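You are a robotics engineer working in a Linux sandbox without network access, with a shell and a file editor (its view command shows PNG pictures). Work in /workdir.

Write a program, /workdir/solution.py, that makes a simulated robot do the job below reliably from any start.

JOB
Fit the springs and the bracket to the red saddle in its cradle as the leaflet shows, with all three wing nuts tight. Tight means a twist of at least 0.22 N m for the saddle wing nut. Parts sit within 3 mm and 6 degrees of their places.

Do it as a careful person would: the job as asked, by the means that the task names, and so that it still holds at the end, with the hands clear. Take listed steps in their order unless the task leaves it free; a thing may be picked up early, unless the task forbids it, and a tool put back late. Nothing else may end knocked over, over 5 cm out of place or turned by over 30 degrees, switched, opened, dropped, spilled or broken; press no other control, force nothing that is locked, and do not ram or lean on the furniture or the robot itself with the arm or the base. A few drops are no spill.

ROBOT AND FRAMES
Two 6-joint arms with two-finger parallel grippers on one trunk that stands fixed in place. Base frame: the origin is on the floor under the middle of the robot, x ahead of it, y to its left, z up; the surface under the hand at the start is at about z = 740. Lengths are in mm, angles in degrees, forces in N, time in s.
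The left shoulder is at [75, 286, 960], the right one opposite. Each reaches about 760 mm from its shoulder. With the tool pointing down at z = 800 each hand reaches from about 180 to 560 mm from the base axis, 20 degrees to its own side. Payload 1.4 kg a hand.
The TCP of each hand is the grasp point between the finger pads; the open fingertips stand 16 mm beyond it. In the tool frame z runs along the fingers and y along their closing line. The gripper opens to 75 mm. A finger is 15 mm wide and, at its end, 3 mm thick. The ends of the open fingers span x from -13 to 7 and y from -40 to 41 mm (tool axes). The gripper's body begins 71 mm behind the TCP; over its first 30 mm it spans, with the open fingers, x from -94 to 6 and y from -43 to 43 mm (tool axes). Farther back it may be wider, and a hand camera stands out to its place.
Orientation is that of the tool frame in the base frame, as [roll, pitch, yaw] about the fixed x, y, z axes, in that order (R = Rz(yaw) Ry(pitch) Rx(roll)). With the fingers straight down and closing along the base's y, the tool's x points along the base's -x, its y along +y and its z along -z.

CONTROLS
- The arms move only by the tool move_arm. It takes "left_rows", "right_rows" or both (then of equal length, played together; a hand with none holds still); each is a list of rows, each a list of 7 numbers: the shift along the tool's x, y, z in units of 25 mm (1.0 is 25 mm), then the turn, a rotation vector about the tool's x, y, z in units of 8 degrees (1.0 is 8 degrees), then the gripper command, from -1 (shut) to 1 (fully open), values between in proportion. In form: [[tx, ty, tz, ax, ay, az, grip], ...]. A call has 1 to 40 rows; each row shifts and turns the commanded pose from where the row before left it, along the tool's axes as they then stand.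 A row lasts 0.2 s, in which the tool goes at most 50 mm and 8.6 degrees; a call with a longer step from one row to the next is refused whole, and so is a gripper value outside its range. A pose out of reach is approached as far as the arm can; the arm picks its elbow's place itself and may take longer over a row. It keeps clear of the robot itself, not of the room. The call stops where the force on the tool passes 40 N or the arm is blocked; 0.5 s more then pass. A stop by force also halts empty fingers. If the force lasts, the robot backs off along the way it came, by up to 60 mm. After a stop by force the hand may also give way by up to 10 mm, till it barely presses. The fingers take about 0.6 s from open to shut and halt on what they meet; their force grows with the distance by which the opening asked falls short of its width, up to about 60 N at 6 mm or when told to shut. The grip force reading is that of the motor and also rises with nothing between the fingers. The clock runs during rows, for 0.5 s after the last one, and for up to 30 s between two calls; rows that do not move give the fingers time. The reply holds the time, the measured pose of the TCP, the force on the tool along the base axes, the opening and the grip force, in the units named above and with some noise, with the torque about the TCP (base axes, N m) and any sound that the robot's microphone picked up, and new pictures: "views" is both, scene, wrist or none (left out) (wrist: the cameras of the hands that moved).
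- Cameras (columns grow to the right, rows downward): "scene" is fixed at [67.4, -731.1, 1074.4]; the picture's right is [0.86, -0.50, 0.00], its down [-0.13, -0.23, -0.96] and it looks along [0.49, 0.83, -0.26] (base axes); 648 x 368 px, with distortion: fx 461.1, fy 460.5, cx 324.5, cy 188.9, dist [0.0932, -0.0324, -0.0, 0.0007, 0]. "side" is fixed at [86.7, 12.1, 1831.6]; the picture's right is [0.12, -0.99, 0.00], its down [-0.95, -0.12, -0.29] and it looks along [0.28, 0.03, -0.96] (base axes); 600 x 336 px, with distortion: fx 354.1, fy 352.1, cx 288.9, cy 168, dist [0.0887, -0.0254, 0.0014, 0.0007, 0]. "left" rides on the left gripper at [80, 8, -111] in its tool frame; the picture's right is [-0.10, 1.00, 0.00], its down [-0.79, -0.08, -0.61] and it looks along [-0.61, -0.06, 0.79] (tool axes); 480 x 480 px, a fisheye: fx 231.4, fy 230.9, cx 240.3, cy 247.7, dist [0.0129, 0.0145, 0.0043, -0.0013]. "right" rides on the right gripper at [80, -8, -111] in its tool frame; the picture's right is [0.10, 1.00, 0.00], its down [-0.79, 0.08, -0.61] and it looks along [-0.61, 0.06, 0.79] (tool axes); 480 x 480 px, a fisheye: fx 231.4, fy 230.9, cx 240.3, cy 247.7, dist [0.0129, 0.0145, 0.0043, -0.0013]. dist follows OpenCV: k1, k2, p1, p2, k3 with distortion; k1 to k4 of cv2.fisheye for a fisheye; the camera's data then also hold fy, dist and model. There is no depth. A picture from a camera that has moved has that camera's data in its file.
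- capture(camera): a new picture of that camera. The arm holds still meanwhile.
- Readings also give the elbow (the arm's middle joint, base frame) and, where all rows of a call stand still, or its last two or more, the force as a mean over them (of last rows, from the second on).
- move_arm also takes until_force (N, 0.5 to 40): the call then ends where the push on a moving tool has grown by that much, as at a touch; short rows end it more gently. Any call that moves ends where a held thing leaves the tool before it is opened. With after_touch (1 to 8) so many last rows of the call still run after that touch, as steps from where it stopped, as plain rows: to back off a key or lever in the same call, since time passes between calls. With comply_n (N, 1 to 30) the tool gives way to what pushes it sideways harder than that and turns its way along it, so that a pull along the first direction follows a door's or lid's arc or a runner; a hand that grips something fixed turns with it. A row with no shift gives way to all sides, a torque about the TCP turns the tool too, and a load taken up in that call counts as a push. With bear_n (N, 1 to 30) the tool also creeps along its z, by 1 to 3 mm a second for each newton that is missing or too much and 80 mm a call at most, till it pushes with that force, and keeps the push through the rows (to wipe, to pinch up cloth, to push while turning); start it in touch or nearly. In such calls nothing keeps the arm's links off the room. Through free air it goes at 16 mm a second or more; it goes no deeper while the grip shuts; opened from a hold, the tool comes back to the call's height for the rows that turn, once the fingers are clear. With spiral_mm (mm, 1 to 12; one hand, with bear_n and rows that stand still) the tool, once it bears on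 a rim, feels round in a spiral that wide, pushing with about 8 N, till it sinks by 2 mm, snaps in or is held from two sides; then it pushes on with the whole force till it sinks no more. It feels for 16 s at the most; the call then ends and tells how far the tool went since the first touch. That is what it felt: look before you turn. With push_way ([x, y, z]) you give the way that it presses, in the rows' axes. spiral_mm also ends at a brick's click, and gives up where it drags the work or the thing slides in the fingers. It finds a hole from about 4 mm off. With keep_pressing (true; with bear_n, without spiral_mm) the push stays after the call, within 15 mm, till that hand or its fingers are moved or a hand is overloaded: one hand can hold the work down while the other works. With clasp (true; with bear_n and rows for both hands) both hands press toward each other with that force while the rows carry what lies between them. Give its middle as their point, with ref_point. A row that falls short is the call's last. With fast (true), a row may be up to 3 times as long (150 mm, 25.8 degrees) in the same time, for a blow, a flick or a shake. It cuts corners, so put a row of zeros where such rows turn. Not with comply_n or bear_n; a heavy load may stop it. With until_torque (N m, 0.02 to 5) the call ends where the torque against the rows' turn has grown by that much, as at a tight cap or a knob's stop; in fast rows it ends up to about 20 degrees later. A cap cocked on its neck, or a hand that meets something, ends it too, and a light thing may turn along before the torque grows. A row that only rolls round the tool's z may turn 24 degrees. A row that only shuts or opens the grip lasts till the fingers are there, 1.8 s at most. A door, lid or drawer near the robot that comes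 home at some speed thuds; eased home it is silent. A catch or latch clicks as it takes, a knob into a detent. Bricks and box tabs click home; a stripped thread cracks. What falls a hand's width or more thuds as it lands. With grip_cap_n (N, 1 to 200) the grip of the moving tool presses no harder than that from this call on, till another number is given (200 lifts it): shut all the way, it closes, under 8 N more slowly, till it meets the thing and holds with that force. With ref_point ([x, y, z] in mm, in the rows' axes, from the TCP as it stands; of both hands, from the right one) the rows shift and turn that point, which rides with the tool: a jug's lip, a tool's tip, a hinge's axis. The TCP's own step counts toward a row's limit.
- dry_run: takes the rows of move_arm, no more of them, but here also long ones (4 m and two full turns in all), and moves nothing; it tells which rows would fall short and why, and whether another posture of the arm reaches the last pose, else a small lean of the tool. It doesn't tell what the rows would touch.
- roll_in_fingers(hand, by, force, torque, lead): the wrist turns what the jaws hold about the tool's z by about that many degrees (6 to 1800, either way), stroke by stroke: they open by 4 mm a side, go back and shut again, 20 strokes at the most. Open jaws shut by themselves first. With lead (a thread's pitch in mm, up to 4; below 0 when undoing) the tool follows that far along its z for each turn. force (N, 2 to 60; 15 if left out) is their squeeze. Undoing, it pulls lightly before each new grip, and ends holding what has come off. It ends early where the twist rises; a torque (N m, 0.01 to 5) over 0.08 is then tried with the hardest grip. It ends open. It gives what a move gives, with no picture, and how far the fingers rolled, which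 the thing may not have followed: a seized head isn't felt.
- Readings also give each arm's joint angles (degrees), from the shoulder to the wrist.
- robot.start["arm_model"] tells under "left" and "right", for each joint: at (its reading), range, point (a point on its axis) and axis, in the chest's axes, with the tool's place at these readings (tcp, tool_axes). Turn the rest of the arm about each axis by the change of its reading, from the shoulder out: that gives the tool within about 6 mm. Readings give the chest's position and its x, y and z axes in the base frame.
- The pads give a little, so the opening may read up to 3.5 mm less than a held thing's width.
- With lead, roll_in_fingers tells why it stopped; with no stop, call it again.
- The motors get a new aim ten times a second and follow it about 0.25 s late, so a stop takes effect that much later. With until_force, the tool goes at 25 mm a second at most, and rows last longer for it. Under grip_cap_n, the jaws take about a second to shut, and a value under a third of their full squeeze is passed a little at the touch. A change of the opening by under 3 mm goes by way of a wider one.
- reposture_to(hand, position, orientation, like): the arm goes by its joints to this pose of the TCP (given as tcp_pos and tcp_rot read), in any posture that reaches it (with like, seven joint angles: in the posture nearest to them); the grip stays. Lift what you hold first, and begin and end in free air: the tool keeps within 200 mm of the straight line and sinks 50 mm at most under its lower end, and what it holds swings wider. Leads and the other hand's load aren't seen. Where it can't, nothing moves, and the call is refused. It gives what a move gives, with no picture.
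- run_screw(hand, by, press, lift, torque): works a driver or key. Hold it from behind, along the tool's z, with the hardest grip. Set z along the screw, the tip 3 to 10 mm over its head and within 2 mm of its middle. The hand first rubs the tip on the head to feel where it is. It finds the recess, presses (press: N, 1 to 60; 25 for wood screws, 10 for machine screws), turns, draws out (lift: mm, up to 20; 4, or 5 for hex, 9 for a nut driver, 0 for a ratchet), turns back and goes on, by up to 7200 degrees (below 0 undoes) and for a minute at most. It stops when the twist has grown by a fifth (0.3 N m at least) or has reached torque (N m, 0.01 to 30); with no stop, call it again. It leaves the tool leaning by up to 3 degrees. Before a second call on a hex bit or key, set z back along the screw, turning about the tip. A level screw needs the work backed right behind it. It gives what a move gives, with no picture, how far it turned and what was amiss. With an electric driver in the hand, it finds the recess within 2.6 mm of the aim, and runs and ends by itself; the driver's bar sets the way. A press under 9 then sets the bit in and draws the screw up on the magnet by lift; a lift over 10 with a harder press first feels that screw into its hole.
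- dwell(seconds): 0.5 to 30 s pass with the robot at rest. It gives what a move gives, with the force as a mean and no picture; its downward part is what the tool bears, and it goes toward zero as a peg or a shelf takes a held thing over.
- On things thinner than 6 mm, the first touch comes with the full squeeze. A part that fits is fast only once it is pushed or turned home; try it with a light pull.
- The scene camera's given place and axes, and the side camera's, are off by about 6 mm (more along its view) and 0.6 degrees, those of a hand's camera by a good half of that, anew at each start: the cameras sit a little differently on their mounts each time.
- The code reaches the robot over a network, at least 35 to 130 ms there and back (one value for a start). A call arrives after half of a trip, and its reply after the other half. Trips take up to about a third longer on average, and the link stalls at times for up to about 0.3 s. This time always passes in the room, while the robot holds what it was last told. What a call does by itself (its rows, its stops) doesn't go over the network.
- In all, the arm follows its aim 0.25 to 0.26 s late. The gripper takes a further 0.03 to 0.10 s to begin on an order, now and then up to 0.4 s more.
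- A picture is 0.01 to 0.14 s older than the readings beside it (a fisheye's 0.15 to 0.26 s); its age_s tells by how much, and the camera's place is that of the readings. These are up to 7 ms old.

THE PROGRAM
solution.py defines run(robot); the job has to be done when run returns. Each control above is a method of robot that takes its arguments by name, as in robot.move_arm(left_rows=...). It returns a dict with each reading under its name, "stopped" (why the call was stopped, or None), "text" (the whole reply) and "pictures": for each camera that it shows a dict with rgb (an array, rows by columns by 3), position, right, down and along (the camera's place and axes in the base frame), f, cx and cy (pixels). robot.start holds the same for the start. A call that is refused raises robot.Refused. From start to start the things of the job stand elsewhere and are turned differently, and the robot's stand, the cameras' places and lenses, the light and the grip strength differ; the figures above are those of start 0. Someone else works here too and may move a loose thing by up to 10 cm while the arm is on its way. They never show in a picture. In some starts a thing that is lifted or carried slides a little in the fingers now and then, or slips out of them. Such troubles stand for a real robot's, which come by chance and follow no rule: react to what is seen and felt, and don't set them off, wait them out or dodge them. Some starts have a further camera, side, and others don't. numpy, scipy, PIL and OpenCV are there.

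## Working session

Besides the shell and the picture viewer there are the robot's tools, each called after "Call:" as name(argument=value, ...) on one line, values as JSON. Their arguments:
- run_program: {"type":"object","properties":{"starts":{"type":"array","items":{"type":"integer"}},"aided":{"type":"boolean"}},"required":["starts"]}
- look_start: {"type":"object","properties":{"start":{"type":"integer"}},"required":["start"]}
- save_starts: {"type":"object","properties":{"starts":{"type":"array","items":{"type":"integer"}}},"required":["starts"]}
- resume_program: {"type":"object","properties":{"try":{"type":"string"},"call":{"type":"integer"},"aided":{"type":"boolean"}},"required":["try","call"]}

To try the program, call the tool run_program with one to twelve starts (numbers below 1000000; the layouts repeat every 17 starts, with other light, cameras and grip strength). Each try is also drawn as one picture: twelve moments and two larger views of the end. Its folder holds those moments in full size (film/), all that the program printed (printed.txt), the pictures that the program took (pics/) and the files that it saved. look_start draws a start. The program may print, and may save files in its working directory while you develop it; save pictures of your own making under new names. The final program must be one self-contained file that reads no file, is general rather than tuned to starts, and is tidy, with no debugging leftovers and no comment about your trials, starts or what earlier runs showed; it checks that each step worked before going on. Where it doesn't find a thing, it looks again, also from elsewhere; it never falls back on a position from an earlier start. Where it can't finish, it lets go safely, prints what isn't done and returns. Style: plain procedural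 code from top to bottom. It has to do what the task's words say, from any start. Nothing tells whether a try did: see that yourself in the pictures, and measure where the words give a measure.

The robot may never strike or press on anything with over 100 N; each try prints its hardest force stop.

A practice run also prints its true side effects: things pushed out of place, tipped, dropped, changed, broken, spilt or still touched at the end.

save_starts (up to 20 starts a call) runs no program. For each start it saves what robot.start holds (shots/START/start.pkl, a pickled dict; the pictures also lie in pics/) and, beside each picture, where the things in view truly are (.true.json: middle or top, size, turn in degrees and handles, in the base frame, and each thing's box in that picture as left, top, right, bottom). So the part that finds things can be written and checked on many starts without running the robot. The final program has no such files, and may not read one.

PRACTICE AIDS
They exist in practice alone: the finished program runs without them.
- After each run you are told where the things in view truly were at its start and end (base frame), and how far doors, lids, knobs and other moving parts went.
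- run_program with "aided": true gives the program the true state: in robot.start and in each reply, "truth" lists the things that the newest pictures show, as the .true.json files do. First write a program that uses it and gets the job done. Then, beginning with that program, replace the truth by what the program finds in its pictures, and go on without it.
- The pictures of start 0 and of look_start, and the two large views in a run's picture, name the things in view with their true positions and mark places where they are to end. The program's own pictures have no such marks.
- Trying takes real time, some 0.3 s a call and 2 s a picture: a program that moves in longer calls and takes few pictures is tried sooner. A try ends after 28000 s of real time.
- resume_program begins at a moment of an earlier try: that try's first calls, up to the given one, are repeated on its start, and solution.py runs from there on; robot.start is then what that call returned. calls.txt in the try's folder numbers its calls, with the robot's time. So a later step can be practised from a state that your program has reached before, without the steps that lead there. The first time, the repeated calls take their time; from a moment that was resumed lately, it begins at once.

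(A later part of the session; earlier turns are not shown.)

```bash
cd /workdir; cat src/70_*.py src/80_*.py
```

```text
# ---------------------------------------------------------------- looking round
# Postures of the left arm that look down from high up; the right arm mirrors them.
HIGH_VIEWS = np.array([[-50.0, 20, 85, 60, 0, 0], [-55, 27, 80, 62, -20, 60], [-15, 25, 78, 55, 20, -60],
                       [-10, 10, 95, 60, 0, 0]])
# Closer views, as (x and y in the saddle's frame, distance, tilt, lean to the side, roll).
CLOSE_VIEWS = {"right": [(-90, -450, 190, 0, 0, 0), (40, -470, 200, 10, 15, -50), (200, -400, 190, 20, 0, 0),
                         (220, -290, 190, 20, -10, 35), (60, -300, 170, 10, 0, 0), (0, -330, 190, 0, 20, 70),
                         (-110, -300, 170, 0, -15, -60), (-120, -160, 180, 10, 0, 0), (30, -190, 190, 20, -10, -30),
                         (0, -60, 220, 25, 10, 30)],
               "left": [(0, 330, 230, 0, 0, 0), (20, 300, 230, 15, -15, -60), (0, 80, 200, 0, 15, 60),
                        (40, 60, 190, 20, 0, 0), (-120, 40, 190, 0, -10, -40), (0, -60, 200, 5, -20, -60),
                        (-120, -130, 180, 0, 0, 0), (10, -150, 190, 20, 10, 40), (-70, -280, 190, 15, 0, 0),
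                        (50, -280, 200, 25, -10, -25)]}


def view_posture(hand, target, distance, tilt, side=0, roll=0):
    """The posture nearest to the wished view of the target, or None."""
    heading = heading_to(hand, target)
    sight = rot([0, -15, 0]) @ UP
    costs, poses = [], []
    for more in range(-10, 51, 5):
        for share in (1, 0.5, 0):
            axes = rot(heading * UP) @ rot([side * share, 0, 0]) @ pointing(0, tilt + more, roll * share)
            for farther in range(0, 200, 15):
                costs.append(abs(more) / 10 + farther / 30 + 3 * (1 - share))
                poses.append((target - axes @ (MOUNT[hand][0] + sight * (distance + farther)), axes))
    poses = stack(poses)
    free = (joint_room(hand, poses) > 5) & (np.minimum(*clearance(poses, FULL_OPENING)) > 22)
    free &= inverse(hand, shifted(poses, -arms[hand]["error"][24:]))[:, 2] > STRETCHED_ELBOW - 5
    best = np.where(free, costs, np.inf).argmin()
    return posture(hand, (poses[0][best], poses[1][best])) if free.any() else None


def look_at(robot, hand, target, *view):
    """A list with the picture of the target from this view, empty if the arm can't take it."""
    goal = view_posture(hand, target, *view)
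    if goal is None or not travel(robot, hand, goal, FULL_OPENING):
        return []
    return [take_picture(robot, hand)]


def studs_outline(eye, studs=range(3)):
    """The edges of the studs' ends, as far as no part hides them."""
    outline = []
    for stud in studs:
        top = np.r_[STUDS[stud], STUD_TOP]
        points, tangents, outward, channel = part_outline("stud", eye - top)[0]
        bare = points[:, 2] + STUD_TOP > bench["stacks"][stud]
        outline.append((points[bare] + top, tangents[bare], outward[bare], channel))
    return outline


def place_bench(pictures):
    rough = find_saddle(pictures)
    if rough:
        pose, _ = fit_pose(saddle_outline, rough, pictures, [20, 20, 5, 1e-3, 1e-3, 5], [8, 4, 2, 1.5])
        bench["saddle"] = pose[0] * [1, 1, 0], pose[1]
        bench["frame"] = pose[0] * [1, 1, 0], np.eye(3)
    return rough


def close_views(robot, offset=0):
    map_obstacles(wary=True)
    return [picture for hand, views in CLOSE_VIEWS.items() for x, y, *view in views
            for picture in look_at(robot, hand, apply(bench["frame"], [x + offset, y + offset, TABLE_TOP]), *view)]


def survey(robot):
    """Look at the bench from many sides, calibrate the arms and find the saddle. Returns the pictures."""
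    pictures = []
    for hand, other, mirror in (("left", "right", 1), ("right", "left", [-1, 1, 1, 1, -1, -1])):
        play(robot, other, paced(other, [arms[other]["aim"], PARKED[other]]))
        for goal in HIGH_VIEWS * mirror:
            play(robot, hand, paced(hand, [arms[hand]["aim"], goal]))
            pictures.append(take_picture(robot, hand))
    map_bench()
    if not place_bench(calibrate(pictures, match_features(pictures), (10, 5, 2, 1))):
        return None
    pictures += close_views(robot)
    matches = match_features(pictures)
    place_bench(calibrate(pictures, matches, (10, 5, 2, 1)))
    pictures = calibrate(pictures, matches, (3, 1.5, 0.7, 0.4, 0.4), height_at)
    if not place_bench(pictures):
        return None
    near = [p for p in pictures if np.linalg.norm(p["camera"][0] - bench["frame"][0] - STUD_TOP * UP) < 330]
    bench["saddle"], _ = fit_pose(studs_outline, bench["saddle"], near, [3, 3, 1e-3, 1e-3, 1e-3, 1], [4, 3, 2, 1.5])
    return pictures


def forget(part):
    parts[:] = [other for other in parts if other is not part]


def note_parts(pictures, place=None):
    """Add the parts that the pictures show, round the place or anywhere, to those that are known."""
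    if not any(part["kind"] == "bracket" for part in parts):
        parts.extend(find_bracket(pictures))
    for part in parts:
        if part["kind"] == "bracket" or "stud" in part:
            explain(pictures, part)
    for part in find_parts(pictures, [kind for kind in COUNTS if kind != "bracket" and still_needed(kind)], place):
        part["checked"] = place is not None and np.linalg.norm((middle(part) - place)[:2]) < 40
        same = [other for other in parts if "stud" not in other and np.linalg.norm(middle(other) - middle(part)) < 16]
        if part["checked"] or all(part["support"] > other["support"] for other in same):
            for other in same:
                forget(other)
            parts.append(part)
            log('  found', part['kind'], middle(part), 'tilt', tilt_of(part), 'sup', part['support'], 'area', part['area'], 'rough', 1000 * part['rough'])
    map_obstacles()


def look_closely(robot, place):
    """Look at a place from several sides and note the parts round it."""
    log('LOOK', place)
    map_obstacles(wary=True)
    place = np.r_[place[:2], BOARD_TOP]
    pictures = [picture for view in ((150, 5, 20, 50), (140, 0, 0, 0), (150, 30, 0, 0), (150, 5, -20, -50))
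                for picture in look_at(robot, nearest_hand(place), place, *view)]
    note_parts(pictures, place)


def look_again(robot, part):
    forget(part)
    look_closely(robot, middle(part))


def still_needed(kind):
    return COUNTS[kind] - sum(part["kind"] == kind and "stud" in part for part in parts)


def loose_parts(kind):
    """As many loose parts of this kind as are still needed, the most clearly seen first."""
    found = [part for part in parts if part["kind"] == kind and "stud" not in part]
    return sorted(found, key=lambda part: -part["support"])[:still_needed(kind)]


def doubtful(part):
    unsure_kind = part["kind"] in ("spring", "spacer") and 0.011 < part["rough"] < 0.022
    return not part["checked"] and (unsure_kind or part["support"] < 0.33 or not stands_level(part))


# ---------------------------------------------------------------- taking a part and setting it down

def seek(kind, poses, picture, spread, axes=np.eye(3)):
    """The best fit of a part to the picture from these first guesses, the likeliest first: (pose, support)."""
    best = None
    for pose in poses:
        fit = fit_pose(partial(part_outline, kind), pose, [picture], spread, [6, 4, 2, 1.5], axes=axes)
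        best = fit if best is None or fit[1] > best[1] + 0.06 else best
        if best[1] > 0.55:
            break
    return best


def see_loose(part, picture):
    """Find a loose part anew. Returns how far off it was, or None if the picture doesn't show it so."""
    offsets = np.vstack([np.zeros(3), 6 * circle(6), 12 * circle(12)])
    spin = 4 if part["kind"] in ("nut", "bracket") or tilt_of(part) > 1 else 1e-3
    pose, support = seek(part["kind"], [shifted(part["pose"], offset) for offset in offsets], picture,
                         [3, 3, 1e-3, 1e-3, 1e-3, spin])
    log('  loose', part['kind'], pose[0] - part['pose'][0], 'sup', support)
    if support < (0.24 if part["checked"] else 0.4):
        return None
    off, part["pose"] = np.linalg.norm(pose[0] - part["pose"][0]), pose
    return off


def held_pose(hand):
    return compose(tool_pose(hand), arms[hand]["held"]["hold"])


def holding(hand, pose):
    """The tool's pose when the held part is at this one."""
    return compose(pose, invert(arms[hand]["held"]["hold"]))


def still_held(hand):
    return abs(arms[hand]["width"] + 1 - arms[hand]["held"]["width"]) < 5.5


def see_held(hand, picture):
    """Measure how the part sits in the fingers, where it may have slid. Returns whether it shows there."""
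    held = arms[hand]["held"]
    closing, pose = picture["tool"][1][:, 1], compose(picture["tool"], held["hold"])
    axes = np.c_[unit(np.cross(closing, UP)), closing, UP]
    guesses = [pose] + [shifted(pose, 5 * axes @ way[[0, 2, 1]]) for way in circle(6)]
    guesses += [turned(pose, by * closing, picture["tool"][0]) for by in (-8, 8, -16, 16)]
    pose, support = seek(held["kind"], guesses, picture, [3, 1, 0.5, 1, 2, 2], axes)
    hold = compose(invert(picture["tool"]), pose)
    log('  held', held['kind'], 'w', arms[hand]['width'], 'sup', support, hold[0] - held['hold'][0], rotvec(hold[1] @ held['hold'][1].T), true_miss(held['kind'], pose))
    if support > 0.25:
        held["hold"] = hold
    return support > 0.25 and still_held(hand)


def let_go(robot, hand, opening, rise):
    """Open the fingers where they stand and lift them off."""
    relax(robot, hand)
    set_fingers(robot, hand, opening)
    arms[hand]["held"] = None
    glide(robot, hand, shifted(tool_pose(hand), rise * UP))


def take(robot, part, grip):
    """Pick a part up. If that fails, the hand ends empty and the part is looked for again."""
    hand, from_part = grip["hand"], compose(invert(part["pose"]), grip["tool"])
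    heights = [14, 7]
    arrived = travel(robot, hand, posture(hand, shifted(grip["tool"], (HOVER + 8) * UP)), grip["opening"])
    for look in range(5 if arrived else 0):
        off = see_loose(part, take_picture(robot, hand))
        tool = compose(part["pose"], from_part)
        if off is None:
            break
        if joint_room(hand, tool) < 0:
            let_go(robot, hand, grip["opening"], HOVER * min(look, 1))
            return False
        height = heights.pop(0) if off < 3 or look == 0 else 14
        settle(robot, hand, shifted(tool, height * UP), height / 5)
        if not heights:
            break
    if not heights:
        glide(robot, hand, shifted(tool, -3 * grip["touch"] * UP), 20)
        if grip["touch"]:
            play(robot, hand, [arms[hand]["aim"] + leaning(hand, arms[hand]["q"], -2 * UP)])
        short = np.clip(tool_pose(hand)[0][2] - tool[0][2], 0, 4) * grip["touch"]
        log('  down', tool_pose(hand)[0] - tool[0], arms[hand]['force'])
        relax(robot, hand, -1.5 * grip["touch"] * UP)
        set_fingers(robot, hand, 0)
        log('  shut', arms[hand]['width'], grip['width'], tool_pose(hand)[0] - tool[0], arms[hand]['force'])
        position, axes = compose(invert(tool_pose(hand)), shifted(compose(tool, grip["hold"]), short / 2 * UP))
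        position[1] = grip["hold"][0][1]
        arms[hand]["held"] = dict(grip, kind=part["kind"], hold=(position, axes), tool=tool, level=stands_level(part))
        if still_held(hand):
            glide(robot, hand, shifted(tool, HOVER * UP))
            log('  lifted', tool_pose(hand)[0] - tool[0], arms[hand]['force'])
            if see_held(hand, take_picture(robot, hand)):
                forget(part)
                map_obstacles()
                return True
            if arms[hand]["width"] > 1:
                glide(robot, hand, tool, 20)
    let_go(robot, hand, max(grip["opening"], arms[hand]["width"] + 6), HOVER)
    look_again(robot, part)
    return False


def lose(robot, hand):
    """The part has left the fingers: look for it under the hand."""
    log('LOST')
    place = held_pose(hand)[0]
    let_go(robot, hand, arms[hand]["held"]["opening"], max(STUD_TOP + 15 - place[2], 5))
    look_closely(robot, place)


def carry(robot, hand, tool):
    """Take the held part through free air. Returns whether it is still in the fingers."""
    for _ in range(2):
        if travel(robot, hand, posture(hand, tool)) or not still_held(hand):
            break
    return still_held(hand)


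def set_down(robot, hand, stud):
    """Stand the held part on the bench within easy reach, or else put it back where it was."""
    held = arms[hand]["held"]
    kind = held["kind"]
    if not still_held(hand):
        return lose(robot, hand)
    tool = staging(kind, [held], stud)[2] or held["tool"]
    log('SET DOWN', kind, tool[0], posture(hand, tool))
    if not carry(robot, hand, shifted(tool, HOVER * UP)):
        return lose(robot, hand)
    glide(robot, hand, shifted(tool, 7 * UP))
    glide(robot, hand, shifted(tool, -3 * UP), 20)
    part = {"kind": kind, "pose": held_pose(hand), "support": 1.0, "checked": False, "rough": 0}
    log('  set', part['pose'][0], tilt_of(part), arms[hand]['force'])
    let_go(robot, hand, held["opening"], HOVER + 10)
    if angle(part["pose"][1][:, 2], UP) < 8 and held["level"]:
        parts.append(dict(part, pose=toppled(kind, part["pose"], height_at(part["pose"][0]))))
        return map_obstacles()
    return look_closely(robot, middle(part))


def rake(robot, part, hand, tool, way):
    """Drag a part toward the arm with the shut fingertips."""
    log('RAKE', part['kind'], middle(part), posture(hand, tool))
    planned = part["pose"][0]
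    travel(robot, hand, posture(hand, shifted(tool, HOVER * UP)), 0)
    if see_loose(part, take_picture(robot, hand)) is not None:
        tool = shifted(tool, part["pose"][0] - planned)
        tool = next(pose for back in range(RAKE) for pose in [shifted(tool, back * way)]
                    if joint_room(hand, pose) > 0 or back == RAKE - 1)
        settle(robot, hand, shifted(tool, 8 * UP), 1.5)
        glide(robot, hand, shifted(tool, -4 * UP), 15)
        log('  landed', tool_pose(hand)[0] - tool[0], arms[hand]['force'])
        follow(robot, hand, straight(shifted(tool, -4 * UP), shifted(tool, RAKE * way - 4 * UP), 25), -UP)
        log('  raked', tool_pose(hand)[0] - tool[0], arms[hand]['force'])
        let_go(robot, hand, 0, HOVER + 10)
    look_again(robot, shifted_part(part, RAKE * 0.8 * way))


def shifted_part(part, by):
    part["pose"] = shifted(part["pose"], by)
    return part
```

```bash
cd /workdir; cat src/85_*.py src/90_*.py; cat dev/lib.py dev/seg.py dev/brief.py
```

```text
# ---------------------------------------------------------------- fitting a part to the saddle

def hidden_by(picture, part):
    """The picture without what this part covers."""
    return dict(picture, open=picture["open"] & ~cv2.dilate(silhouette(picture, part), np.ones((3, 3))))


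def see_saddle(hand, picture, studs):
    """Find the saddle anew, as this hand sees it from here, and most exactly at these studs."""
    held = arms[hand]["held"]
    if held:
        picture = hidden_by(picture, {"kind": held["kind"], "pose": compose(picture["tool"], held["hold"])})
    lift = -STUD_TOP * UP

    def outline(rim, studs, eye):
        edges = saddle_outline(eye - lift)[:rim] + studs_outline(eye - lift, studs)
        return [(points + lift, *rest) for points, *rest in edges]

    before = bench["saddle"]
    pose = bench["saddle"][0] * [1, 1, 0] - lift, bench["saddle"][1]
    pose, support = fit_pose(partial(outline, 1, range(3)), pose, [picture], [3, 3, 2, 1e-3, 1e-3, 1], [6, 4, 2, 1.5])
    rough = pose
    pose, s2 = fit_pose(partial(outline, 0, studs), pose, [picture], [0.7, 0.7, 0.7, 1e-3, 1e-3, 0.1], [3, 2, 1.5])
    log('  saddle', rough[0] + lift - before[0], rotvec(pose[1])[2], support, 'stud', pose[0] - rough[0], s2, 'z', pose[0][2] - STUD_TOP)
    if support > 0.2:
        bench["saddle"] = shifted(pose, lift)


def on_stud(hand, stud, axes, rise, slide=0.0, tip=0.0):
    """The tool's pose with the held part's hole so high over the stud's top, slid toward its low
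    side, and tipped by this share of its angle."""
    held = arms[hand]["held"]
    hole, low, by = held["threading"]
    level = stud_top(stud) + axes @ (slide * low - hole) + rise * UP, axes
    return holding(hand, tipped(level, hole, low, tip * by))


def hole_offset(hand, stud):
    return apply(held_pose(hand), arms[hand]["held"]["threading"][0]) - stud_top(stud)


def catch_stud(robot, hand, stud, at):
    """Land the tipped part on the stud and slide it till the stud meets the low side of its hole;
    then level it. Returns whether it went down over the stud."""
    held = arms[hand]["held"]
    settle(robot, hand, at(5, 4, 1))
    glide(robot, hand, at(-6, 4, 1), 15)
    landed = max(hole_offset(hand, stud)[2], -2)
    log('  landed', hole_offset(hand, stud), arms[hand]['force'])
    side = (at(0)[0] - at(0, 1)[0]) * (8 if held["kind"] == "bracket" else 5)
    shares = np.linspace(0, 1, 9)
    follow(robot, hand, [at(landed - 2, 4 - 6 * t, 1) for t in shares], [t * side - 2 * UP for t in shares])
    log('  slid', hole_offset(hand, stud), arms[hand]['force'])
    tip, sink = (0.2, 7) if held["kind"] == "bracket" else (0, 6)
    follow(robot, hand, [at(landed - 2 - sink * t, 2 * t - 2, 1 - t * (1 - tip)) for t in shares],
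           [(1 - t * t) * (side - 2 * UP) for t in shares])
    offset = hole_offset(hand, stud)
    log('  level', offset, 'dz', offset[2] - landed, arms[hand]['force'])
    return offset[2] < landed - 4 and np.linalg.norm(offset[:2]) < 7


def lower_to_seat(robot, hand, stud, circles):
    """Take the part down its stud, and circle under light pressure till it lies on its seat."""
    seat = SEATS[arms[hand]["held"]["kind"]] - STUD_TOP
    home = shifted(tool_pose(hand), (seat - 1 - hole_offset(hand, stud)[2]) * UP)
    glide(robot, hand, home, 35)
    for radius in (2.5, 4, 5.5):
        log('  lowered', hole_offset(hand, stud) - seat * UP, arms[hand]['force'], arms[hand]['width'])
        if hole_offset(hand, stud)[2] < seat + 2.5 and circles <= 0:
            break
        circles -= 1
        follow(robot, hand, [turned(shifted(home, radius * way), radius * way[0] * UP, stud_top(stud))
                             for way in circle(10)] + [home], -1.5 * UP)
    return hole_offset(hand, stud)[2] < max(seat + 5, -20 if seat < -60 else seat + 5)


def fit_tube(robot, hand, stud, at):
    settle(robot, hand, at(4), 1.2)
    glide(robot, hand, at(-42), 35)
    settle(robot, hand, at(-44), 1.2)
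    return lower_to_seat(robot, hand, stud, 1)


def fit_ring(robot, hand, stud, at):
    return catch_stud(robot, hand, stud, at) and lower_to_seat(robot, hand, stud, 0)


def bracket_misfit(hand):
    """How far each hole of the held bracket is from where it belongs."""
    holes = apply(held_pose(hand), np.c_[STUDS - POST, np.zeros(3)])
    return holes - apply(bench["saddle"], np.c_[STUDS, np.full(3, SEATS["bracket"])])


def fit_bracket(robot, hand, stud, at):
    """Catch the nose stud, then swing the bracket about it till the rear holes drop over theirs."""
    if not catch_stud(robot, hand, stud, at):
        return False
    home = shifted(at(SEATS["bracket"] - STUD_TOP), hole_offset(hand, stud) * [1, 1, 0])
    glide(robot, hand, shifted(home, 3 * UP), 15)
    for swing_by in (1.5, 3, 4.5, 3):
        log('  rear', bracket_misfit(hand).ravel(), arms[hand]['force'], arms[hand]['torque'])
        if bracket_misfit(hand)[:, 2].max() < 7:
            break
        follow(robot, hand, [turned(shifted(home, 3 * UP), swing_by * way[1] * UP, stud_top(stud))
                             for way in circle(int(8 * swing_by))], -UP)
    glide(robot, hand, shifted(home, -2 * UP), 15, push=-UP)
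    log('  pressed', bracket_misfit(hand).ravel(), arms[hand]['force'], arms[hand]['torque'])
    picture = take_picture(robot, hand)
    see_held(hand, picture)
    see_saddle(hand, picture, [])
    log('  seen', bracket_misfit(hand).ravel())
    return np.abs(bracket_misfit(hand)).max() < 6


def fit_nut(robot, hand, stud, at):
    """Press the nut on the stud and give it a part of a turn. It has taken if a light pull doesn't lift it."""
    settle(robot, hand, at(5), 0.8)
    glide(robot, hand, at(-6), 15)
    landed, axis = tool_pose(hand), held_pose(hand)[0]
    log('  landed', hole_offset(hand, stud), arms[hand]['force'])
    follow(robot, hand, [turned(shifted(landed, -UP), -by * UP, axis) for by in np.linspace(0, NUT_START, 12)], -2.5 * UP)
    pressed = tool_pose(hand)
    log('  turned', hole_offset(hand, stud), arms[hand]['force'], arms[hand]['torque'])
    glide(robot, hand, shifted(pressed, 8 * UP), 15)
    lifted = tool_pose(hand)[0][2] - pressed[0][2]
    log('  pulled', lifted, arms[hand]['force'])
    if lifted > 4.5:
        return False
    glide(robot, hand, pressed, 15)
    return True


def see_fitted(robot, hand, kind, stud, axes):
    """Check in a picture that a part is on its stud, and note it as fitted."""
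    picture = take_picture(robot, hand)
    see_saddle(hand, picture, [])
    seat = apply(bench["saddle"], [*(POST if kind == "bracket" else STUDS[stud]), STUD_TOP if kind == "nut" else SEATS[kind]])
    pose, support = seek(kind, [(seat, axes)], picture, [1, 1, 1, 1e-3, 1e-3, 4 if kind == "nut" else 0.3])
    log('FITTED' if support > 0.2 else 'NOT FITTED', kind, stud, pose[0] - seat, 'sup', support, true_miss(kind, pose))
    if support > 0.2:
        parts.append({"kind": kind, "pose": (seat, pose[1]), "stud": stud})
        for under in range(3) if kind == "bracket" else [stud]:
            bench["stacks"][under] = SEATS[kind] + (PLATE_THICKNESS if kind == "bracket" else height_of(kind))
        map_obstacles()
    return support > 0.2


def put_on(robot, hand, stud):
    """Fit the held part on its stud. If that fails, the part ends on the bench and the hand empty."""
    held = arms[hand]["held"]
    kind = held["kind"]
    fit = {"spring": fit_tube, "spacer": fit_tube, "bracket": fit_bracket, "nut": fit_nut}.get(kind, fit_ring)
    map_obstacles(stud_top(stud))
    score, (_, axes) = fitting(hand, kind, held["hold"], held["opening"], stud)
    map_obstacles()
    held["threading"] = threading(kind, held["hold"])
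    log('PUT ON', kind, stud, score, posture(hand, on_stud(hand, stud, axes, 0)))
    ready = np.isfinite(score) and carry(robot, hand, on_stud(hand, stud, axes, 28))
    for aside in np.vstack([np.zeros((2, 3)), 2 * circle(4)]) if ready else ():
        tool = on_stud(hand, stud, axes, 16, 0, 1)
        sight = stud_top(stud) - apply(tool, MOUNT[hand][0])
        clear = BANDS[kind][0] + 7 + 16 * np.linalg.norm(sight[:2]) / sight[2]
        glide(robot, hand, shifted(tool, max(clear, 0) * unit(sight * [1, 1, 0])), 60)
        picture = take_picture(robot, hand)
        if not see_held(hand, picture):
            break
        see_saddle(hand, picture, range(3) if kind == "bracket" else [stud])
        axes = bench["saddle"][1] if kind == "bracket" else axes
        done = fit(robot, hand, stud, lambda *place: shifted(on_stud(hand, stud, axes, *place), aside))
        rise = 18 - hole_offset(hand, stud)[2]
        if done or not still_held(hand):
            turn = rot(yaw_of(held_pose(hand)) * UP)
            let_go(robot, hand, held["opening"], rise + (15 if kind in ("nut", "bracket") else 0))
            if see_fitted(robot, hand, kind, stud, turn):
                return True
            look_closely(robot, stud_top(stud))
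            return False
        log('  RETRY')
        glide(robot, hand, shifted(tool_pose(hand), rise * UP), 30)
    set_down(robot, hand, stud)
    return False


# ---------------------------------------------------------------- tightening a wing nut

TIGHT = 0.45


def tighten(robot, nut):
    """Run the nut down stroke by stroke, and pull it tight. Returns whether it took the twist."""
    stud, plan = nut["stud"], wrenching(nut["stud"])
    log('TIGHTEN', stud, plan)
    if plan is None:
        return False
    hand, tilt, least, greatest = plan
    arm, wings, run_down, yaw = arms[hand], yaw_of(nut["pose"]), NUT_START, greatest

    def place():
        return stud_top(stud) - min(run_down * PITCH / 360, STUD_TOP - SEATS["nut"]) * UP

    def sweep(start, end, step):
        return [over_nut(place(), y, tilt) for y in np.linspace(start, end, int(abs(end - start) / step) + 2)[1:]]

    def hand_yaw():
        return least + (yaw_of((None, tool_pose(hand)[1] @ pointing(least, tilt).T)) + 90) % 360 - 90

    travel(robot, hand, posture(hand, shifted(over_nut(place(), yaw, tilt), HOVER * UP)), NUT_OPENING)
    for stroke in range(60):
        if stroke % 4 == 0 or stroke == 1:
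            picture = take_picture(robot, hand)
            see_saddle(hand, picture, [])
            pose, support = seek("nut", [(place(), rot((wings + by) * UP)) for by in (0, 20, -20, 45, -45, 90)], picture,
                                 [1.5, 1.5, 0.5, 1e-3, 1e-3, 8])
            log('  nut', pose[0] - place(), (yaw_of(pose) - wings + 90) % 180 - 90, 'sup', support, true_miss('nut', pose))
            if support > 0.25:
                wings, bench["saddle"] = yaw_of(pose), shifted(bench["saddle"], (pose[0] - place()) * [1, 1, 0])
        start = greatest + 20 - (greatest + 20 - wings) % 90
        askew, start = max(start - greatest, 0), min(start, greatest)
        if stroke == 0:
            follow(robot, hand, [shifted(pose, HOVER * UP) for pose in sweep(yaw, start, 8.2)])
            glide(robot, hand, over_nut(place(), start, tilt))
        else:
            follow(robot, hand, sweep(yaw, start, 8.2))
        width = set_fingers(robot, hand, 0, grip_cap_n=30)
        yaw = start = hand_yaw()
        off = tool_pose(hand)[0] - over_nut(place(), yaw, tilt)[0]
        for _ in range(4):
            near_seat = run_down + yaw - least > 5.5 * 360
            free = follow(robot, hand, sweep(yaw, least, 2.5 if near_seat else 8.2), -UP, until_torque=0.25)
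            run_down, yaw = run_down + yaw - hand_yaw(), hand_yaw()
            log('  stroke', stroke, 'w', width, 'by', start - yaw, 'short', yaw - least, 'turns', run_down / 360, off, arm['force'], arm['torque'][2])
            if free and arm["torque"][2] < 0.25:
                break
            if pull_tight(robot, hand, place()):
                let_go(robot, hand, NUT_OPENING, HOVER)
                set_fingers(robot, hand, NUT_OPENING, grip_cap_n=200)
                nut["pose"] = place(), rot((wings + hand_yaw() - start) * UP)
                return True
            yaw = hand_yaw()
            if yaw < least + 3:
                break
        wings += yaw - start
        set_fingers(robot, hand, NUT_OPENING)
        if run_down > 10 * 360:
            break
    let_go(robot, hand, NUT_OPENING, HOVER)
    set_fingers(robot, hand, NUT_OPENING, grip_cap_n=200)
    return False


def pull_tight(robot, hand, axis):
    """Twist the gripped nut on in small steps, till the wrist bears the twist of a tight nut."""
    start = tool_pose(hand)
    for by in np.arange(1.5, 9, 1.0):
        follow(robot, hand, [turned(start, -by * UP, axis)] * 3)
        log('    twist', by, rotvec(tool_pose(hand)[1] @ start[1].T)[2], arms[hand]['torque'], arms[hand]['width'])
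        if arms[hand]["torque"][2] > TIGHT:
            return True
    return False


# ---------------------------------------------------------------- the job
# The leaflet's steps, as (part, stud).
STEPS = ([("pad", stud) for stud in range(3)] + [("spring", 0), ("spring", 1), ("spacer", NOSE)]
         + [("cup", 0), ("cup", 1), ("bracket", NOSE)] + list(product(("washer", "nut"), range(3))))


def make_room(robot, part, stud):
    """Bring a part that the fingers can't take nearer, or else clear away what stands round it."""
    plan = raking(part)
    if plan:
        return rake(robot, part, *plan)
    others = [other for other in parts if other is not part and "stud" not in other]
    for other in sorted(others, key=lambda other: np.linalg.norm(middle(other) - middle(part)) - 4 * middle(other)[2])[:3]:
        grip = plan_for(other, stud, -50)[1]
        if grip:
            log('CLEAR', other['kind'], middle(other))
            return take(robot, other, grip) and set_down(robot, grip["hand"], stud)
    return look_again(robot, part)


def fit_part(robot, kind, stud):
    """Get a part of this kind onto the stud. Returns whether it is there."""
    detour, searches = 8.5, [0, 40, -40]
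    for attempt in range(1, 15):
        for part in [part for part in parts if "stud" not in part and doubtful(part)]:
            if (part["kind"] == kind or {kind, part["kind"]} == {"spring", "spacer"}) and any(p is part for p in parts):
                look_again(robot, part)
        if not loose_parts(kind) or attempt % 6 == 0:
            if not searches:
                break
            log('SEARCH', kind)
            note_parts(close_views(robot, searches.pop(0)))
            continue
        score, grip, direct, part = max(((*plan_for(part, stud, detour), part) for part in loose_parts(kind)),
                                    key=lambda plan: plan[0])
        log('PLAN', kind, stud, middle(part), 'tilt', tilt_of(part), *([grip['hand'], 'grip', grip['score'], 'lean', np.degrees(np.arcsin(-grip['tool'][1][2, 0])), 'w', grip['width'], direct, score] if grip else []))
        if grip is None:
            make_room(robot, part, stud)
        elif take(robot, part, grip):
            if direct and put_on(robot, grip["hand"], stud):
                return True
            if not direct:
                set_down(robot, grip["hand"], stud)
                detour += 6
    return False


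def main(robot):
    take_readings(robot.start)
    for hand in HANDS:
        reset_aim(robot, hand)
    todo = list(STEPS)
    pictures = survey(robot)
    if pictures:
        dump(kind='cal', error={h: arms[h]['error'] for h in HANDS}, frame=bench['frame'], saddle=bench['saddle'])
        note_parts(pictures)
        pictures.clear()
        while todo and fit_part(robot, *todo[0]) and (todo[0][0] != "nut" or tighten(robot, parts[-1])):
            todo.pop(0)
            checkpoint(todo)
        for hand in HANDS:
            travel(robot, hand, PARKED[hand], FULL_OPENING)
    if todo:
        print("Not done:", ", ".join(f"{kind} on stud {stud + 1}" for kind, stud in todo))
    log('LEFT', len(todo))
import pickle,glob,time,sys,json,os
for _f in sorted(glob.glob('/workdir/src/*.py')): exec(compile(open(_f).read(),_f,'exec'))
np.set_printoptions(suppress=True, precision=2, linewidth=200)
def rd(r,h): return np.array(r[h+'_tcp_pos'],float),Rotation.from_euler('xyz',r[h+'_tcp_rot'],degrees=True).as_matrix()
def old_pics(s,cal=True,run='004'):
    L=pickle.load(open(f'/workdir/runs/{run}_start{s}/log.pkl','rb'));P=[];T={}
    for h in HANDS: arms[h]['error']=pickle.load(open(f'/workdir/tmp/cal{s}.pkl','rb'))[h] if cal else USUAL_ERROR.copy()
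    for e in L:
        h=e['hand'];q=inverse(h,rd(e['read'],h));P.append(make_picture(h,e['pic'],q,np.tanh((inverse(h,e['cmd'])-q)/.1),e['read'][h+'_gripper_width']))
        for t in e['truth']:
            if not any(k[0]==t['name'] and np.abs(np.array(k[1])-t['centre']).max()<4 for k in T): T[(t['name'],tuple(t['centre']))]=t
    return P,list(T.values())
def grid_img(ims,cols):
    ims=list(ims)
    while len(ims)%cols: ims.append(ims[0]*0)
    return np.vstack([np.hstack(ims[i:i+cols]) for i in range(0,len(ims),cols)])
def zoom(p,X,size,n=600):
    e=p['camera'][0];d=unit(np.array(X,float)-e);r=unit(np.cross(d,UP));dn=np.cross(d,r)
    u=np.linspace(-size/2,size/2,n);g=X+u[None,:,None]*r+u[:,None,None]*dn
    return np.ascontiguousarray(sample(p['rgb'],project(p,g),cv2.INTER_LANCZOS4)[...,::-1])
def ortho(P,low,high,z,step=1.0,power=4):
    g=level_grid(low,high,z,step);acc=0;ws=1e-30
    for p in P:
        px=project(p,g);d=g-p['camera'][0];r=np.linalg.norm(d,axis=-1)
        w=sample(cv2.erode(p['open'],np.ones((9,9))),px,cv2.INTER_NEAREST)*((-d[...,2]/r)/(r/200))**power
        acc=acc+sample(p['rgb'],px,cv2.INTER_CUBIC)*w[...,None];ws=ws+w
    return np.ascontiguousarray(np.uint8(acc/ws[...,None])[...,::-1])
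def layout(s):
    T=[]
    for f in sorted(glob.glob(f'/workdir/shots/{s%17}/pics/*.true.json')):
        for t in json.load(open(f))['things']:
            if not any(k['name']==t['name'] and np.abs(np.array(k['centre'])-t['centre']).max()<4 for k in T): T.append(t)
    return T
def load(d):
    L=[]
    with open(f'/workdir/runs/{d}/log.pkl','rb') as f:
        while True:
            try: L.append(pickle.load(f))
            except Exception: return L
def pics_of(L,lo=0,hi=10**9):
    c=[e for e in L if e['kind']=='cal'];P=[]
    if c: bench['frame']=c[0]['frame'];bench['saddle']=c[0].get('saddle',c[0]['frame'])
    if 'heights' not in bench: map_bench()
    for e in L:
        if e['kind']=='pic' and lo<=e['n']<=hi:
            arms[e['hand']]['error']=c[0]['error'][e['hand']] if c and e['n']<=c[0]['n'] else e['error']
            p=make_picture(e['hand'],e['shot'],e['q'],e['slack'] if 'slack' in e else np.tanh(e['lag']/.1),e['width']);p['truth']=e['truth'];p['n']=e['n'];P.append(p)
    return P
def good_pics(d):
    f=f'/workdir/tmp/good_{d}.pkl'
    if d[:3]=='004': P=old_pics(int(d[9:]),False)[0][::1]
    else:
        L=load(d);c=[e for e in L if e['kind']=='cal'];P=pics_of(L,0,c[0]['n'] if c else 59)
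    if 'heights' not in bench: map_bench()
    if not os.path.exists(f):
        if d[:3]=='004': keep=set(np.random.default_rng(0).permutation(len(P))[:32]);Q=[p for i,p in enumerate(P) if i in keep]
        else: Q=P
        for h in HANDS: arms[h]['error']=USUAL_ERROR.copy()
        for p in Q: locate_picture(p)
        calibrate(Q,match_features(Q),(10,5,2,1));m=match_features(Q);place_bench(calibrate(Q,m,(5,2,1)));G=calibrate(Q,m,(3,1.5,.7,.4,.4),height_at);place_bench(G)
        near=[p for p in G if np.linalg.norm(p["camera"][0]-bench["frame"][0]-STUD_TOP*UP)<330]
        bench["saddle"],_=fit_pose(studs_outline,bench["saddle"],near,[3,3,1e-3,1e-3,1e-3,1],[4,3,2,1.5])
        pickle.dump(dict(good=[i for i,p in enumerate(P) if any(p is g for g in G)],error={h:arms[h]['error'] for h in HANDS},frame=bench['frame'],saddle=bench['saddle']),open(f,'wb'))
    c=pickle.load(open(f,'rb'));bench.update(frame=c['frame'],saddle=c['saddle'])
    for h in HANDS: arms[h]['error']=c['error'][h]
    P=[P[i] for i in c['good']]
    for p in P: locate_picture(p)
    return P
ALL=['006_start17','006_start18','006_start24','006_start27','004_start22','004_start29']+[f'007_start{s}' for s in (35,36,37,38,40,42,43,45,47,48,49,50)]
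def log(*a): pass
# python dev/seg.py RUN from to [regex] [width]
import sys,re,signal;signal.signal(signal.SIGPIPE,signal.SIG_DFL)
for l in open(f'/workdir/runs/{sys.argv[1]}/log.txt'):
    m=re.match(r'\[(\d+) \d+\] *',l)
    if not m or not int(sys.argv[2])<=int(m[1])<=int(sys.argv[3]) or (len(sys.argv)>4 and not re.search(sys.argv[4],l)): continue
    l=re.sub(r'-?\d+\.\d*',lambda m:('%.0f'%float(m[0]) if abs(float(m[0]))>=40 else '%.1f'%float(m[0]) if abs(float(m[0]))>=1 else m[0].replace('0.','.',1).rstrip('.-') or '0'),l[m.end():])
    print(m[1],re.sub(r'\[ | \]',lambda m:m[0].strip(),re.sub(r' +',' ',l.rstrip()))[:int(sys.argv[5]) if len(sys.argv)>5 else 150])
import sys,re
for d in sys.argv[1:]:
    o=[]
    for l in open(f'/workdir/runs/{d}/log.txt'):
        w=l.replace('[',' ').replace(']',' ').split()
        if len(w)<3: continue
        k=w[2]
        if k=='PLAN': o.append(' %s:%s%s%s'%(w[0],w[3][:3],w[4],'' if 'True' in w else '>' if 'False' in w else '?'))
        elif k=='FITTED': o.append('+')
        elif k=='END': o.append(' END %ss/%ss'%(w[1],w[4]))
        elif k in('RETRY','LOOK','NOT','LOST','RAKE','CLEAR','SEARCH','STOPPED','SET','TIGHTEN','Traceback','TIGHT','LEFT'): o.append({'RETRY':'r','LOOK':'L','NOT':'N','SET':'d','TIGHTEN':'t','TIGHT':'T','LEFT':' left%s'%w[-1],'STOPPED':'' if 'torque' in l else '!'}.get(k,'(%s)'%k))
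    print(d[4:],re.sub('r{3,}',lambda m:'r%d'%len(m[0]),''.join(o)))
```

View /workdir/start0/pics/000_side.png

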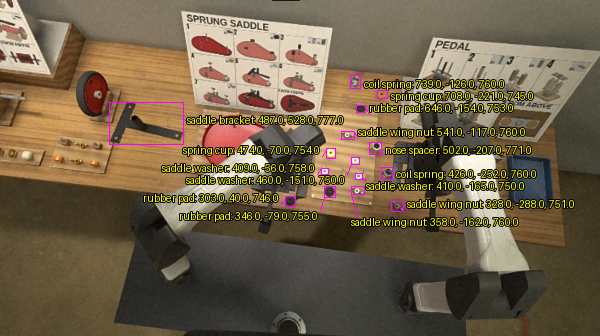

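```bash
cd /workdir; python dev/brief.py 012_start{103,105,106,110,112,114} | cut -c1-900; ls runs/012_start103; head -5 runs/012_start103/calls.txt; sed -n 770,775p runs/012_start103/calls.txt | cut -c1-200; du -sh runs; df -h . | tail -1
```

```text
start103 L 73:pad0+ 100:pad1+ 129:pad2>dL 158:pad2>dL 186:pad2r+LLLLLL 281:spr0+LLLLLL 375:spr1LLLLLL 438:spr1>LLLL 484:spr1?(RAKE)LLLL 535:spr1LLL 577:spr1+ 608:spa2>dL 633:spa2+ 656:cup0>d 673:cup0+ 704:cup1r3+ 772:bra2rd 803:bra2L 816:bra2r+ 868:was0r6d 947:was0r6d 1024:was0r6d 1102:was0!(LOST)L 1126:was0r6d(SEARCH) 1245:was0r4+ 1308:was1r6d 1407:was1L 1435:was1r6d 1521:was1r6d 1599:was1r6d(SEARCH) 1724:was1r6d 1802:was1r6d 1881:was1r6d 1959:was1!(LOST)L 1983:was1r4d(SEARCH) 2087:was1r6d 2167:was1r6d left5 END 4269s/8643s
start105 L 73:pad0+ 98:pad1!L 125:pad1+ 153:pad2>d!(LOST)L 182:pad2r6d 248:pad2+LLL 301:spr0>dLL 339:spr0+(SEARCH)LLL(SEARCH)LLL(SEARCH)L left11 END 1268s/1500s
start106  64:pad0+ 90:pad1r4NL 154:pad1+ 177:pad2L 198:pad2r6d 265:pad2r6d 333:pad2r6d 400:pad2r6d(SEARCH) 520:pad2r3NL 584:pad2r6d!(LOST)LL 681:pad2>L 704:pad2r4+LLLLL 814:spr0>dLL 851:spr0L 865:spr0+ 891:spr1>d!(LOST)L 919:spr1+ 947:spa2r4+ 1021:cup0r6d 1112:cup0r6d 1208:cup0r6d 1295:cup0r6d 1388:cup0r6d(SEARCH) 1533:cup0r6d 1624:cup0r6d 1710:cup0r6d 1796:cup0r6d 1884:cup0r3+ 1947:cup1r6d 2039:cup1r6d 2125:cup1L(SEARCH)(SEARCH)(SEARCH) left8 END 4092s/6152s
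start110  63:pad0+ 89:pad1rr+ 134:pad2?(RAKE)L 156:pad2?(RAKE)L 176:pad2?(RAKE)L 196:pad2?(RAKE)L 219:pad2?(RAKE)L(SEARCH) 283:pad2?(RAKE)L 303:pad2+LLLLL 380:spr0>dLLLL 433:spr0+LLLLL 505:spr1+LLL 563:spa2>dLLLL 620:spa2+ 645:cup0r6d 721:cup0r6d 819:cup0r6d 912:cup0r6d 1007:cup0r6d(SEARCH) 1143:cup0r6d 1236:cup0rr+ 1289:cup1+ 1316:bra2r6d 1399:bra2rd 1431:bra2L 1444:bra2rd 1477:bra2rd(SEARCH) 1549:bra2L 1562:bra2rd 1592:bra2L 1605:bra2rd 1637:bra2L(SEARCH) 1696:bra2rd 1726:bra2L left7 END 3548s/5224s
start112 L 68:pad0+ 92:pad1r+ 126:pad2>L 138:pad2>L 153:pad2>L 166:pad2>L 181:pad2>L(SEARCH) 235:pad2>L 247:pad2>L 262:pad2>L 275:pad2>L 288:pad2>L(SEARCH)L 349:pad2>L 362:pad2>L left13 END 992s/1171s
start114  64:pad0r6d 133:pad0r6d 210:pad0r6d 288:pad0r6d 368:pad0r6d(SEARCH) 487:pad0r6d 564:pad0r6d 637:pad0r6d 716:pad0r6d 795:pad0r6d(SEARCH) 921:pad0r6d 988:pad0r6d left15 END 1817s/2323s
calls.txt
film
film.png
log.pkl
log.txt
pics
printed.txt
solution.py
1 0.8 s reposture_to
2 1.6 s reposture_to
3 4.0 s move_arm
4 7.0 s move_arm
5 7.0 s capture
770 1692.4 s move_arm
771 1694.0 s dwell
772 1694.0 s capture
773 1705.8 s move_arm
774 1709.8 s move_arm
775 1709.9 s capture
3.8G	runs
/dev/vda        252G  5.3G   76G   7% /
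```

```bash
cd /workdir; python dev/seg.py 012_start103 700 900 . 190
```

```text
700 lowered [-4.5 -.35 1.9] [-1.0 -.4 .6] 29.6
704 saddle [-.1 -.09 1.8] .00 .59 stud [0 0 0] .00 z 2.2
704 FITTED cup 0 [-.5 .44 -1.4] sup .63 TRUE [0, -1, 0] z799 t0/0
704 PLAN cup 1 [564 -336 745] tilt .00 right grip 8.2 lean 42 w 31.0 True 10.3
707 loose cup [.97 1.2 0] sup .70
709 loose cup [.25 -.45 0] sup .58
714 down [.49 .17 .46] [1.2 1.3 4.4]
716 shut 27.5 31.0 [.69 .24 1.4] [.5 1.3 1.1]
717 lifted [-2.8 -.13 25.4] [.4 -.2 -1.8]
718 held cup w 27.5 sup .63 [.75 -.75 -.35] [-.06 -.34 .05] TRUE [0, -1, 0] z763 t1/1
718 PUT ON cup 1 2.0 [51 64 46 27.6 -3.4 -6.3]
721 held cup w 27.5 sup .64 [-.1 1.4 .16] [-.19 -.37 .03] TRUE [1, 2, -2] z824 t15/16
721 saddle [.07 -.97 -.3] -.14 .62 stud [.07 .07 -.18] .54 z 1.7
726 landed [-2.8 -3.2 -1.1] [.7 -.2 1.5]
727 slid [-2.0 -.48 -5.2] [-2.7 -4.9 1.2]
728 level [-2.3 -1.4 -7.7] dz -6.6 [-3.5 -4.0 -1.0]
729 lowered [-2.8 -1.2 6.8] [-1.7 -.7 3.6] 27.5
730 lowered [-3.0 -1.2 6.8] [-.5 -.3 5.0] 27.5
731 lowered [-2.6 -1.6 6.9] [-.1 -.5 2.9] 27.5
732 RETRY
735 held cup w 27.5 sup .72 [-.4 .25 .57] [-.12 .02 .02] TRUE [2, 0, -1] z826 t15/16
735 saddle [-.9 .55 .14] .14 .61 stud [.06 .16 .35] .51 z 2.2
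740 landed [-3.1 -5.1 -1.8] [-.5 .4 .5]
741 slid [-.74 .5 -6.1] [-2.5 -4.9 -.2]
742 level [-1.1 -.58 -8.3] dz -6.5 [.7 .5 -.5]
743 lowered [-1.1 -.54 6.6] [-2.1 -1.5 2.6] 27.5
744 lowered [-1.5 -.79 6.0] [-.4 -2.2 2.9] 27.5
745 lowered [-1.4 -.71 6.1] [-.1 -.1 3.6] 27.5
746 RETRY
749 held cup w 27.5 sup .63 [.76 .33 -1.1] [-.02 .34 0] TRUE [2, 2, -1] z826 t15/15
749 saddle [1.0 .7 .03] -.28 .54 stud [.03 .07 -.13] .42 z 2.1
753 landed [-1.4 -4.3 -.51] [-1.9 -1.3 2.2]
754 slid [5.4 6.2 2.8] [.2 .4 -1.2]
755 level [5.0 4.2 -.44] dz .07 [-1.9 -2.0 -.2]
755 RETRY
758 held cup w 27.5 sup .63 [.98 .21 -1.5] [.27 .04 -.05] TRUE [4, 3, -2] z826 t15/16
758 saddle [-.33 -.19 -.23] -.21 .61 stud [.11 .12 .31] .55 z 2.2
763 landed [-3.9 -3.1 -4.1] [.4 -.3 .2]
764 slid [-3.5 -.66 -7.0] [-3.2 -5.0 .8]
765 level [-2.9 -1.8 -10.0] dz -8.0 [-3.5 -3.8 .4]
766 lowered [-3.7 -1.7 4.4] [-1.1 -1.5 .3] 27.5
767 lowered [-3.5 -1.7 .42] [.4 -.9 4.2] 27.5
772 saddle [-.24 .22 -.88] .18 .61 stud [0 0 0] .00 z 1.3
772 FITTED cup 1 [-.24 .65 .58] sup .59 TRUE [2, 0, -1] z799 t0/0
772 PLAN bracket 2 [445 490 777] tilt .00 left grip 9.8 lean 22.5 w 22.4 True 13.2
775 loose bracket [.39 -.28 0] sup .59
778 loose bracket [.2 -.29 0] sup .57
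780 down [-1.1 -.31 -.24] [-.5 -.9 0]
782 shut 21.4 22.4 [-1.9 .24 -.19] [-1.1 -1.5 .4]
783 lifted [-8.4 -2.9 14.9] [-.9 -.6 -3.8]
784 held bracket w 21.4 sup .55 [.29 .53 .3] [-.12 .08 .06] TRUE [-1, -2, -1] z749 t2/2
784 PUT ON bracket 2 3.4 [-20.1 36.1 78 42 3.4 9.6]
787 held bracket w 21.4 sup .63 [-.51 .5 .65] [.2 .44 -.12] TRUE [-2, -1, 1] z822 t14/14
787 saddle [1.0 1.6 -.91] -.34 .85 stud [0 0 0] .00 z .39
792 landed [-8.0 -7.6 -5.8] [2.0 -.9 -.2]
793 slid [-18.4 62 -29.8] [.8 -.4 -2.2]
794 level [-16.5 26.8 -29.1] dz -27.1 [-1.3 .7 .8]
794 RETRY
797 held bracket w 21.4 sup .12 [-10.0 -.01 2.5] [-.98 -12.0 .71] TRUE [0, -3, 2] z822 t16/13
797 SET DOWN bracket [500 455 809] [21.9 42 87 35.0 18.5 55]
800 set [501 453 739] 1.0 [.1 -1.4 1.1]
803 PLAN bracket 2 [501 453 777] tilt .00 left grip 9.8 lean 22.5 w 22.4 True 13.2
805 loose bracket [-1.6 -.03 0] sup .14
808 LOOK [501 453 777]
816 PLAN bracket 2 [499 452 777] tilt .00 left grip 9.8 lean 22.5 w 22.4 True 13.2
818 loose bracket [.86 -.29 0] sup .63
821 loose bracket [.27 -.35 0] sup .61
826 down [-1.0 .59 1.6] [1.2 -.2 1.5]
828 shut 21.4 22.4 [-2.6 1.6 1.9] [-2.0 -1.3 -.3]
829 lifted [-9.4 -.75 14.1] [-1.2 -.7 -4.5]
830 held bracket w 21.4 sup .55 [.71 .56 .19] [.1 .16 .07] TRUE [-1, -1, 0] z746 t3/3
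830 PUT ON bracket 2 3.4 [-20.0 35.6 78 42 3.2 10.0]
833 held bracket w 21.4 sup .65 [-.44 .32 .49] [.16 .25 -.17] TRUE [-2, -2, 1] z823 t14/14
833 saddle [.36 -.21 -.19] -.38 .88 stud [0 0 0] .00 z .20
838 landed [-9.8 -3.9 -3.9] [.6 0 1.2]
839 slid [-14.1 14.6 -15.9] [2.4 -5.5 -1.5]
840 level [-3.1 .96 -10.3] dz -8.3 [3.2 -2.7 1.2]
841 rear [1.5 -1.1 13.7 1.5 .79 11.1 -1.6 -.13 10.8] [1.1 -1.3 3.4] [.43 -.11 -.09]
842 rear [1.8 -2.4 12.5 1.9 1.3 11.1 -4.0 -.39 10.9] [2.1 -2.1 4.8] [.49 .07 -.1]
843 rear [2.8 -1.1 12.5 2.9 3.9 11.3 -5.0 1.6 11.3] [.3 -.7 3.8] [.33 -.03 -.13]
844 rear [-1.7 -.88 12.1 -1.5 4.5 12.3 -10.2 2.1 11.2] [.2 0 3.9] [.27 -.09 -.21]
846 pressed [-1.4 -.85 11.1 -1.3 3.5 10.3 -8.2 1.5 9.5] [-.4 -.2 8.8] [.49 -.11 -.22]
847 held bracket w 21.4 sup .26 [-1.5 -.5 5.2] [-1.0 1.3 -1.9] TRUE [-5, 0, 6] z817 t2/1
847 saddle [-.43 2.1 -2.2] .20 .81 stud [0 0 0] .00 z -2.0
847 seen [-.1 -3.3 9.0 -.09 -2.1 10.3 -2.0 -2.7 6.0]
847 RETRY
850 held bracket w 21.4 sup .31 [-.63 -.51 -.21] [.06 -1.4 -1.2] TRUE [-3, 1, 5] z827 t13/12
850 saddle [.37 -2.5 2.6] -.28 .82 stud [0 0 0] .00 z .60
855 landed [-4.7 -8.2 -5.9] [1.0 -1.3 .4]
856 slid [-11.4 11.5 -19.1] [-1.0 -6.1 -3.2]
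857 level [-3.0 -.24 -12.8] dz -10.8 [3.8 -1.5 -.7]
858 rear [2.2 -3.0 9.0 2.2 -1.1 7.2 -.77 -2.0 7.5] [1.7 -1.5 2.2] [.32 -.01 -.14]
859 rear [2.4 -3.7 8.5 2.4 -1.3 7.0 -1.4 -2.4 7.8] [1.0 -1.9 2.7] [.27 -.28 -.04]
860 rear [1.1 -2.7 8.2 1.2 .44 7.8 -3.9 -1.1 7.4] [2.6 -1.7 3.0] [.3 .11 -.12]
861 rear [5.1 -4.5 8.4 5.3 1.2 6.7 -3.8 -1.4 7.0] [1.1 -.2 2.3] [.19 -.06 -.23]
863 pressed [2.9 -3.3 7.2 3.0 .66 5.5 -3.3 -1.2 6.2] [0 -2.0 6.3] [.43 -.1 -.22]
864 held bracket w 21.4 sup .39 [2.0 .36 3.9] [-1.4 -1.2 -2.6] TRUE [-4, 0, 9] z816 t2/2
864 saddle [-1.4 2.5 -1.9] -.26 .78 stud [0 0 0] .00 z -1.3
864 seen [.78 -2.3 5.5 .86 -4.2 1.4 3.9 -3.2 4.5]
868 saddle [-.26 -1.5 2.1] -.17 .48 stud [0 0 0] .00 z .79
868 FITTED bracket 2 [.25 .54 .56] sup .30 TRUE [-3, -3, 7] z808 t4/0
868 PLAN washer 0 [420 -111 750] tilt .00 left grip 5.2 lean -2.5 w 22 True 8.2
872 loose washer [-1.1 -.56 0] sup .63
875 loose washer [.34 .75 0] sup .67
879 down [-.95 1.6 .97] [.7 -1.5 4.1]
881 shut 19.4 22 [-1.2 1.8 1.1] [.2 .8 -.1]
882 lifted [-2.3 2.9 25.9] [-2.3 2.6 -.5]
884 held washer w 19.4 sup .71 [-3.0 -.41 .01] [-.01 1.9 .04] TRUE [0, 0, 0] z774 t4/2
884 PUT ON washer 0 3.1 [-6.2 59 49 71 1.7 -106]
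887 held washer w 19.4 sup .77 [.45 .35 .01] [.1 -2.5 -.11] TRUE [-1, -1, 0] z833 t13/14
887 saddle [.84 -1.1 1.0] -.63 .42 stud [-.33 .26 .05] .24 z 1.9
892 landed [-.61 1.6 4.9] [-2.4 0 4.1]
893 slid [-1.4 -20.2 4.8] [-1.9 -.4 0]
894 level [.78 -3.2 2.6] dz -2.3 [-4.1 .1 .9]
894 RETRY
897 held washer w 19.4 sup .83 [.06 .07 -.04] [.06 -1.3 -.07] TRUE [-1, -1, 0] z830 t16/15
897 saddle [.45 -.45 .29] -.76 .43 stud [-.33 .15 .03] .25 z 2.2
900 landed [.96 .6 5.7] [1.1 .2 4.8]
```

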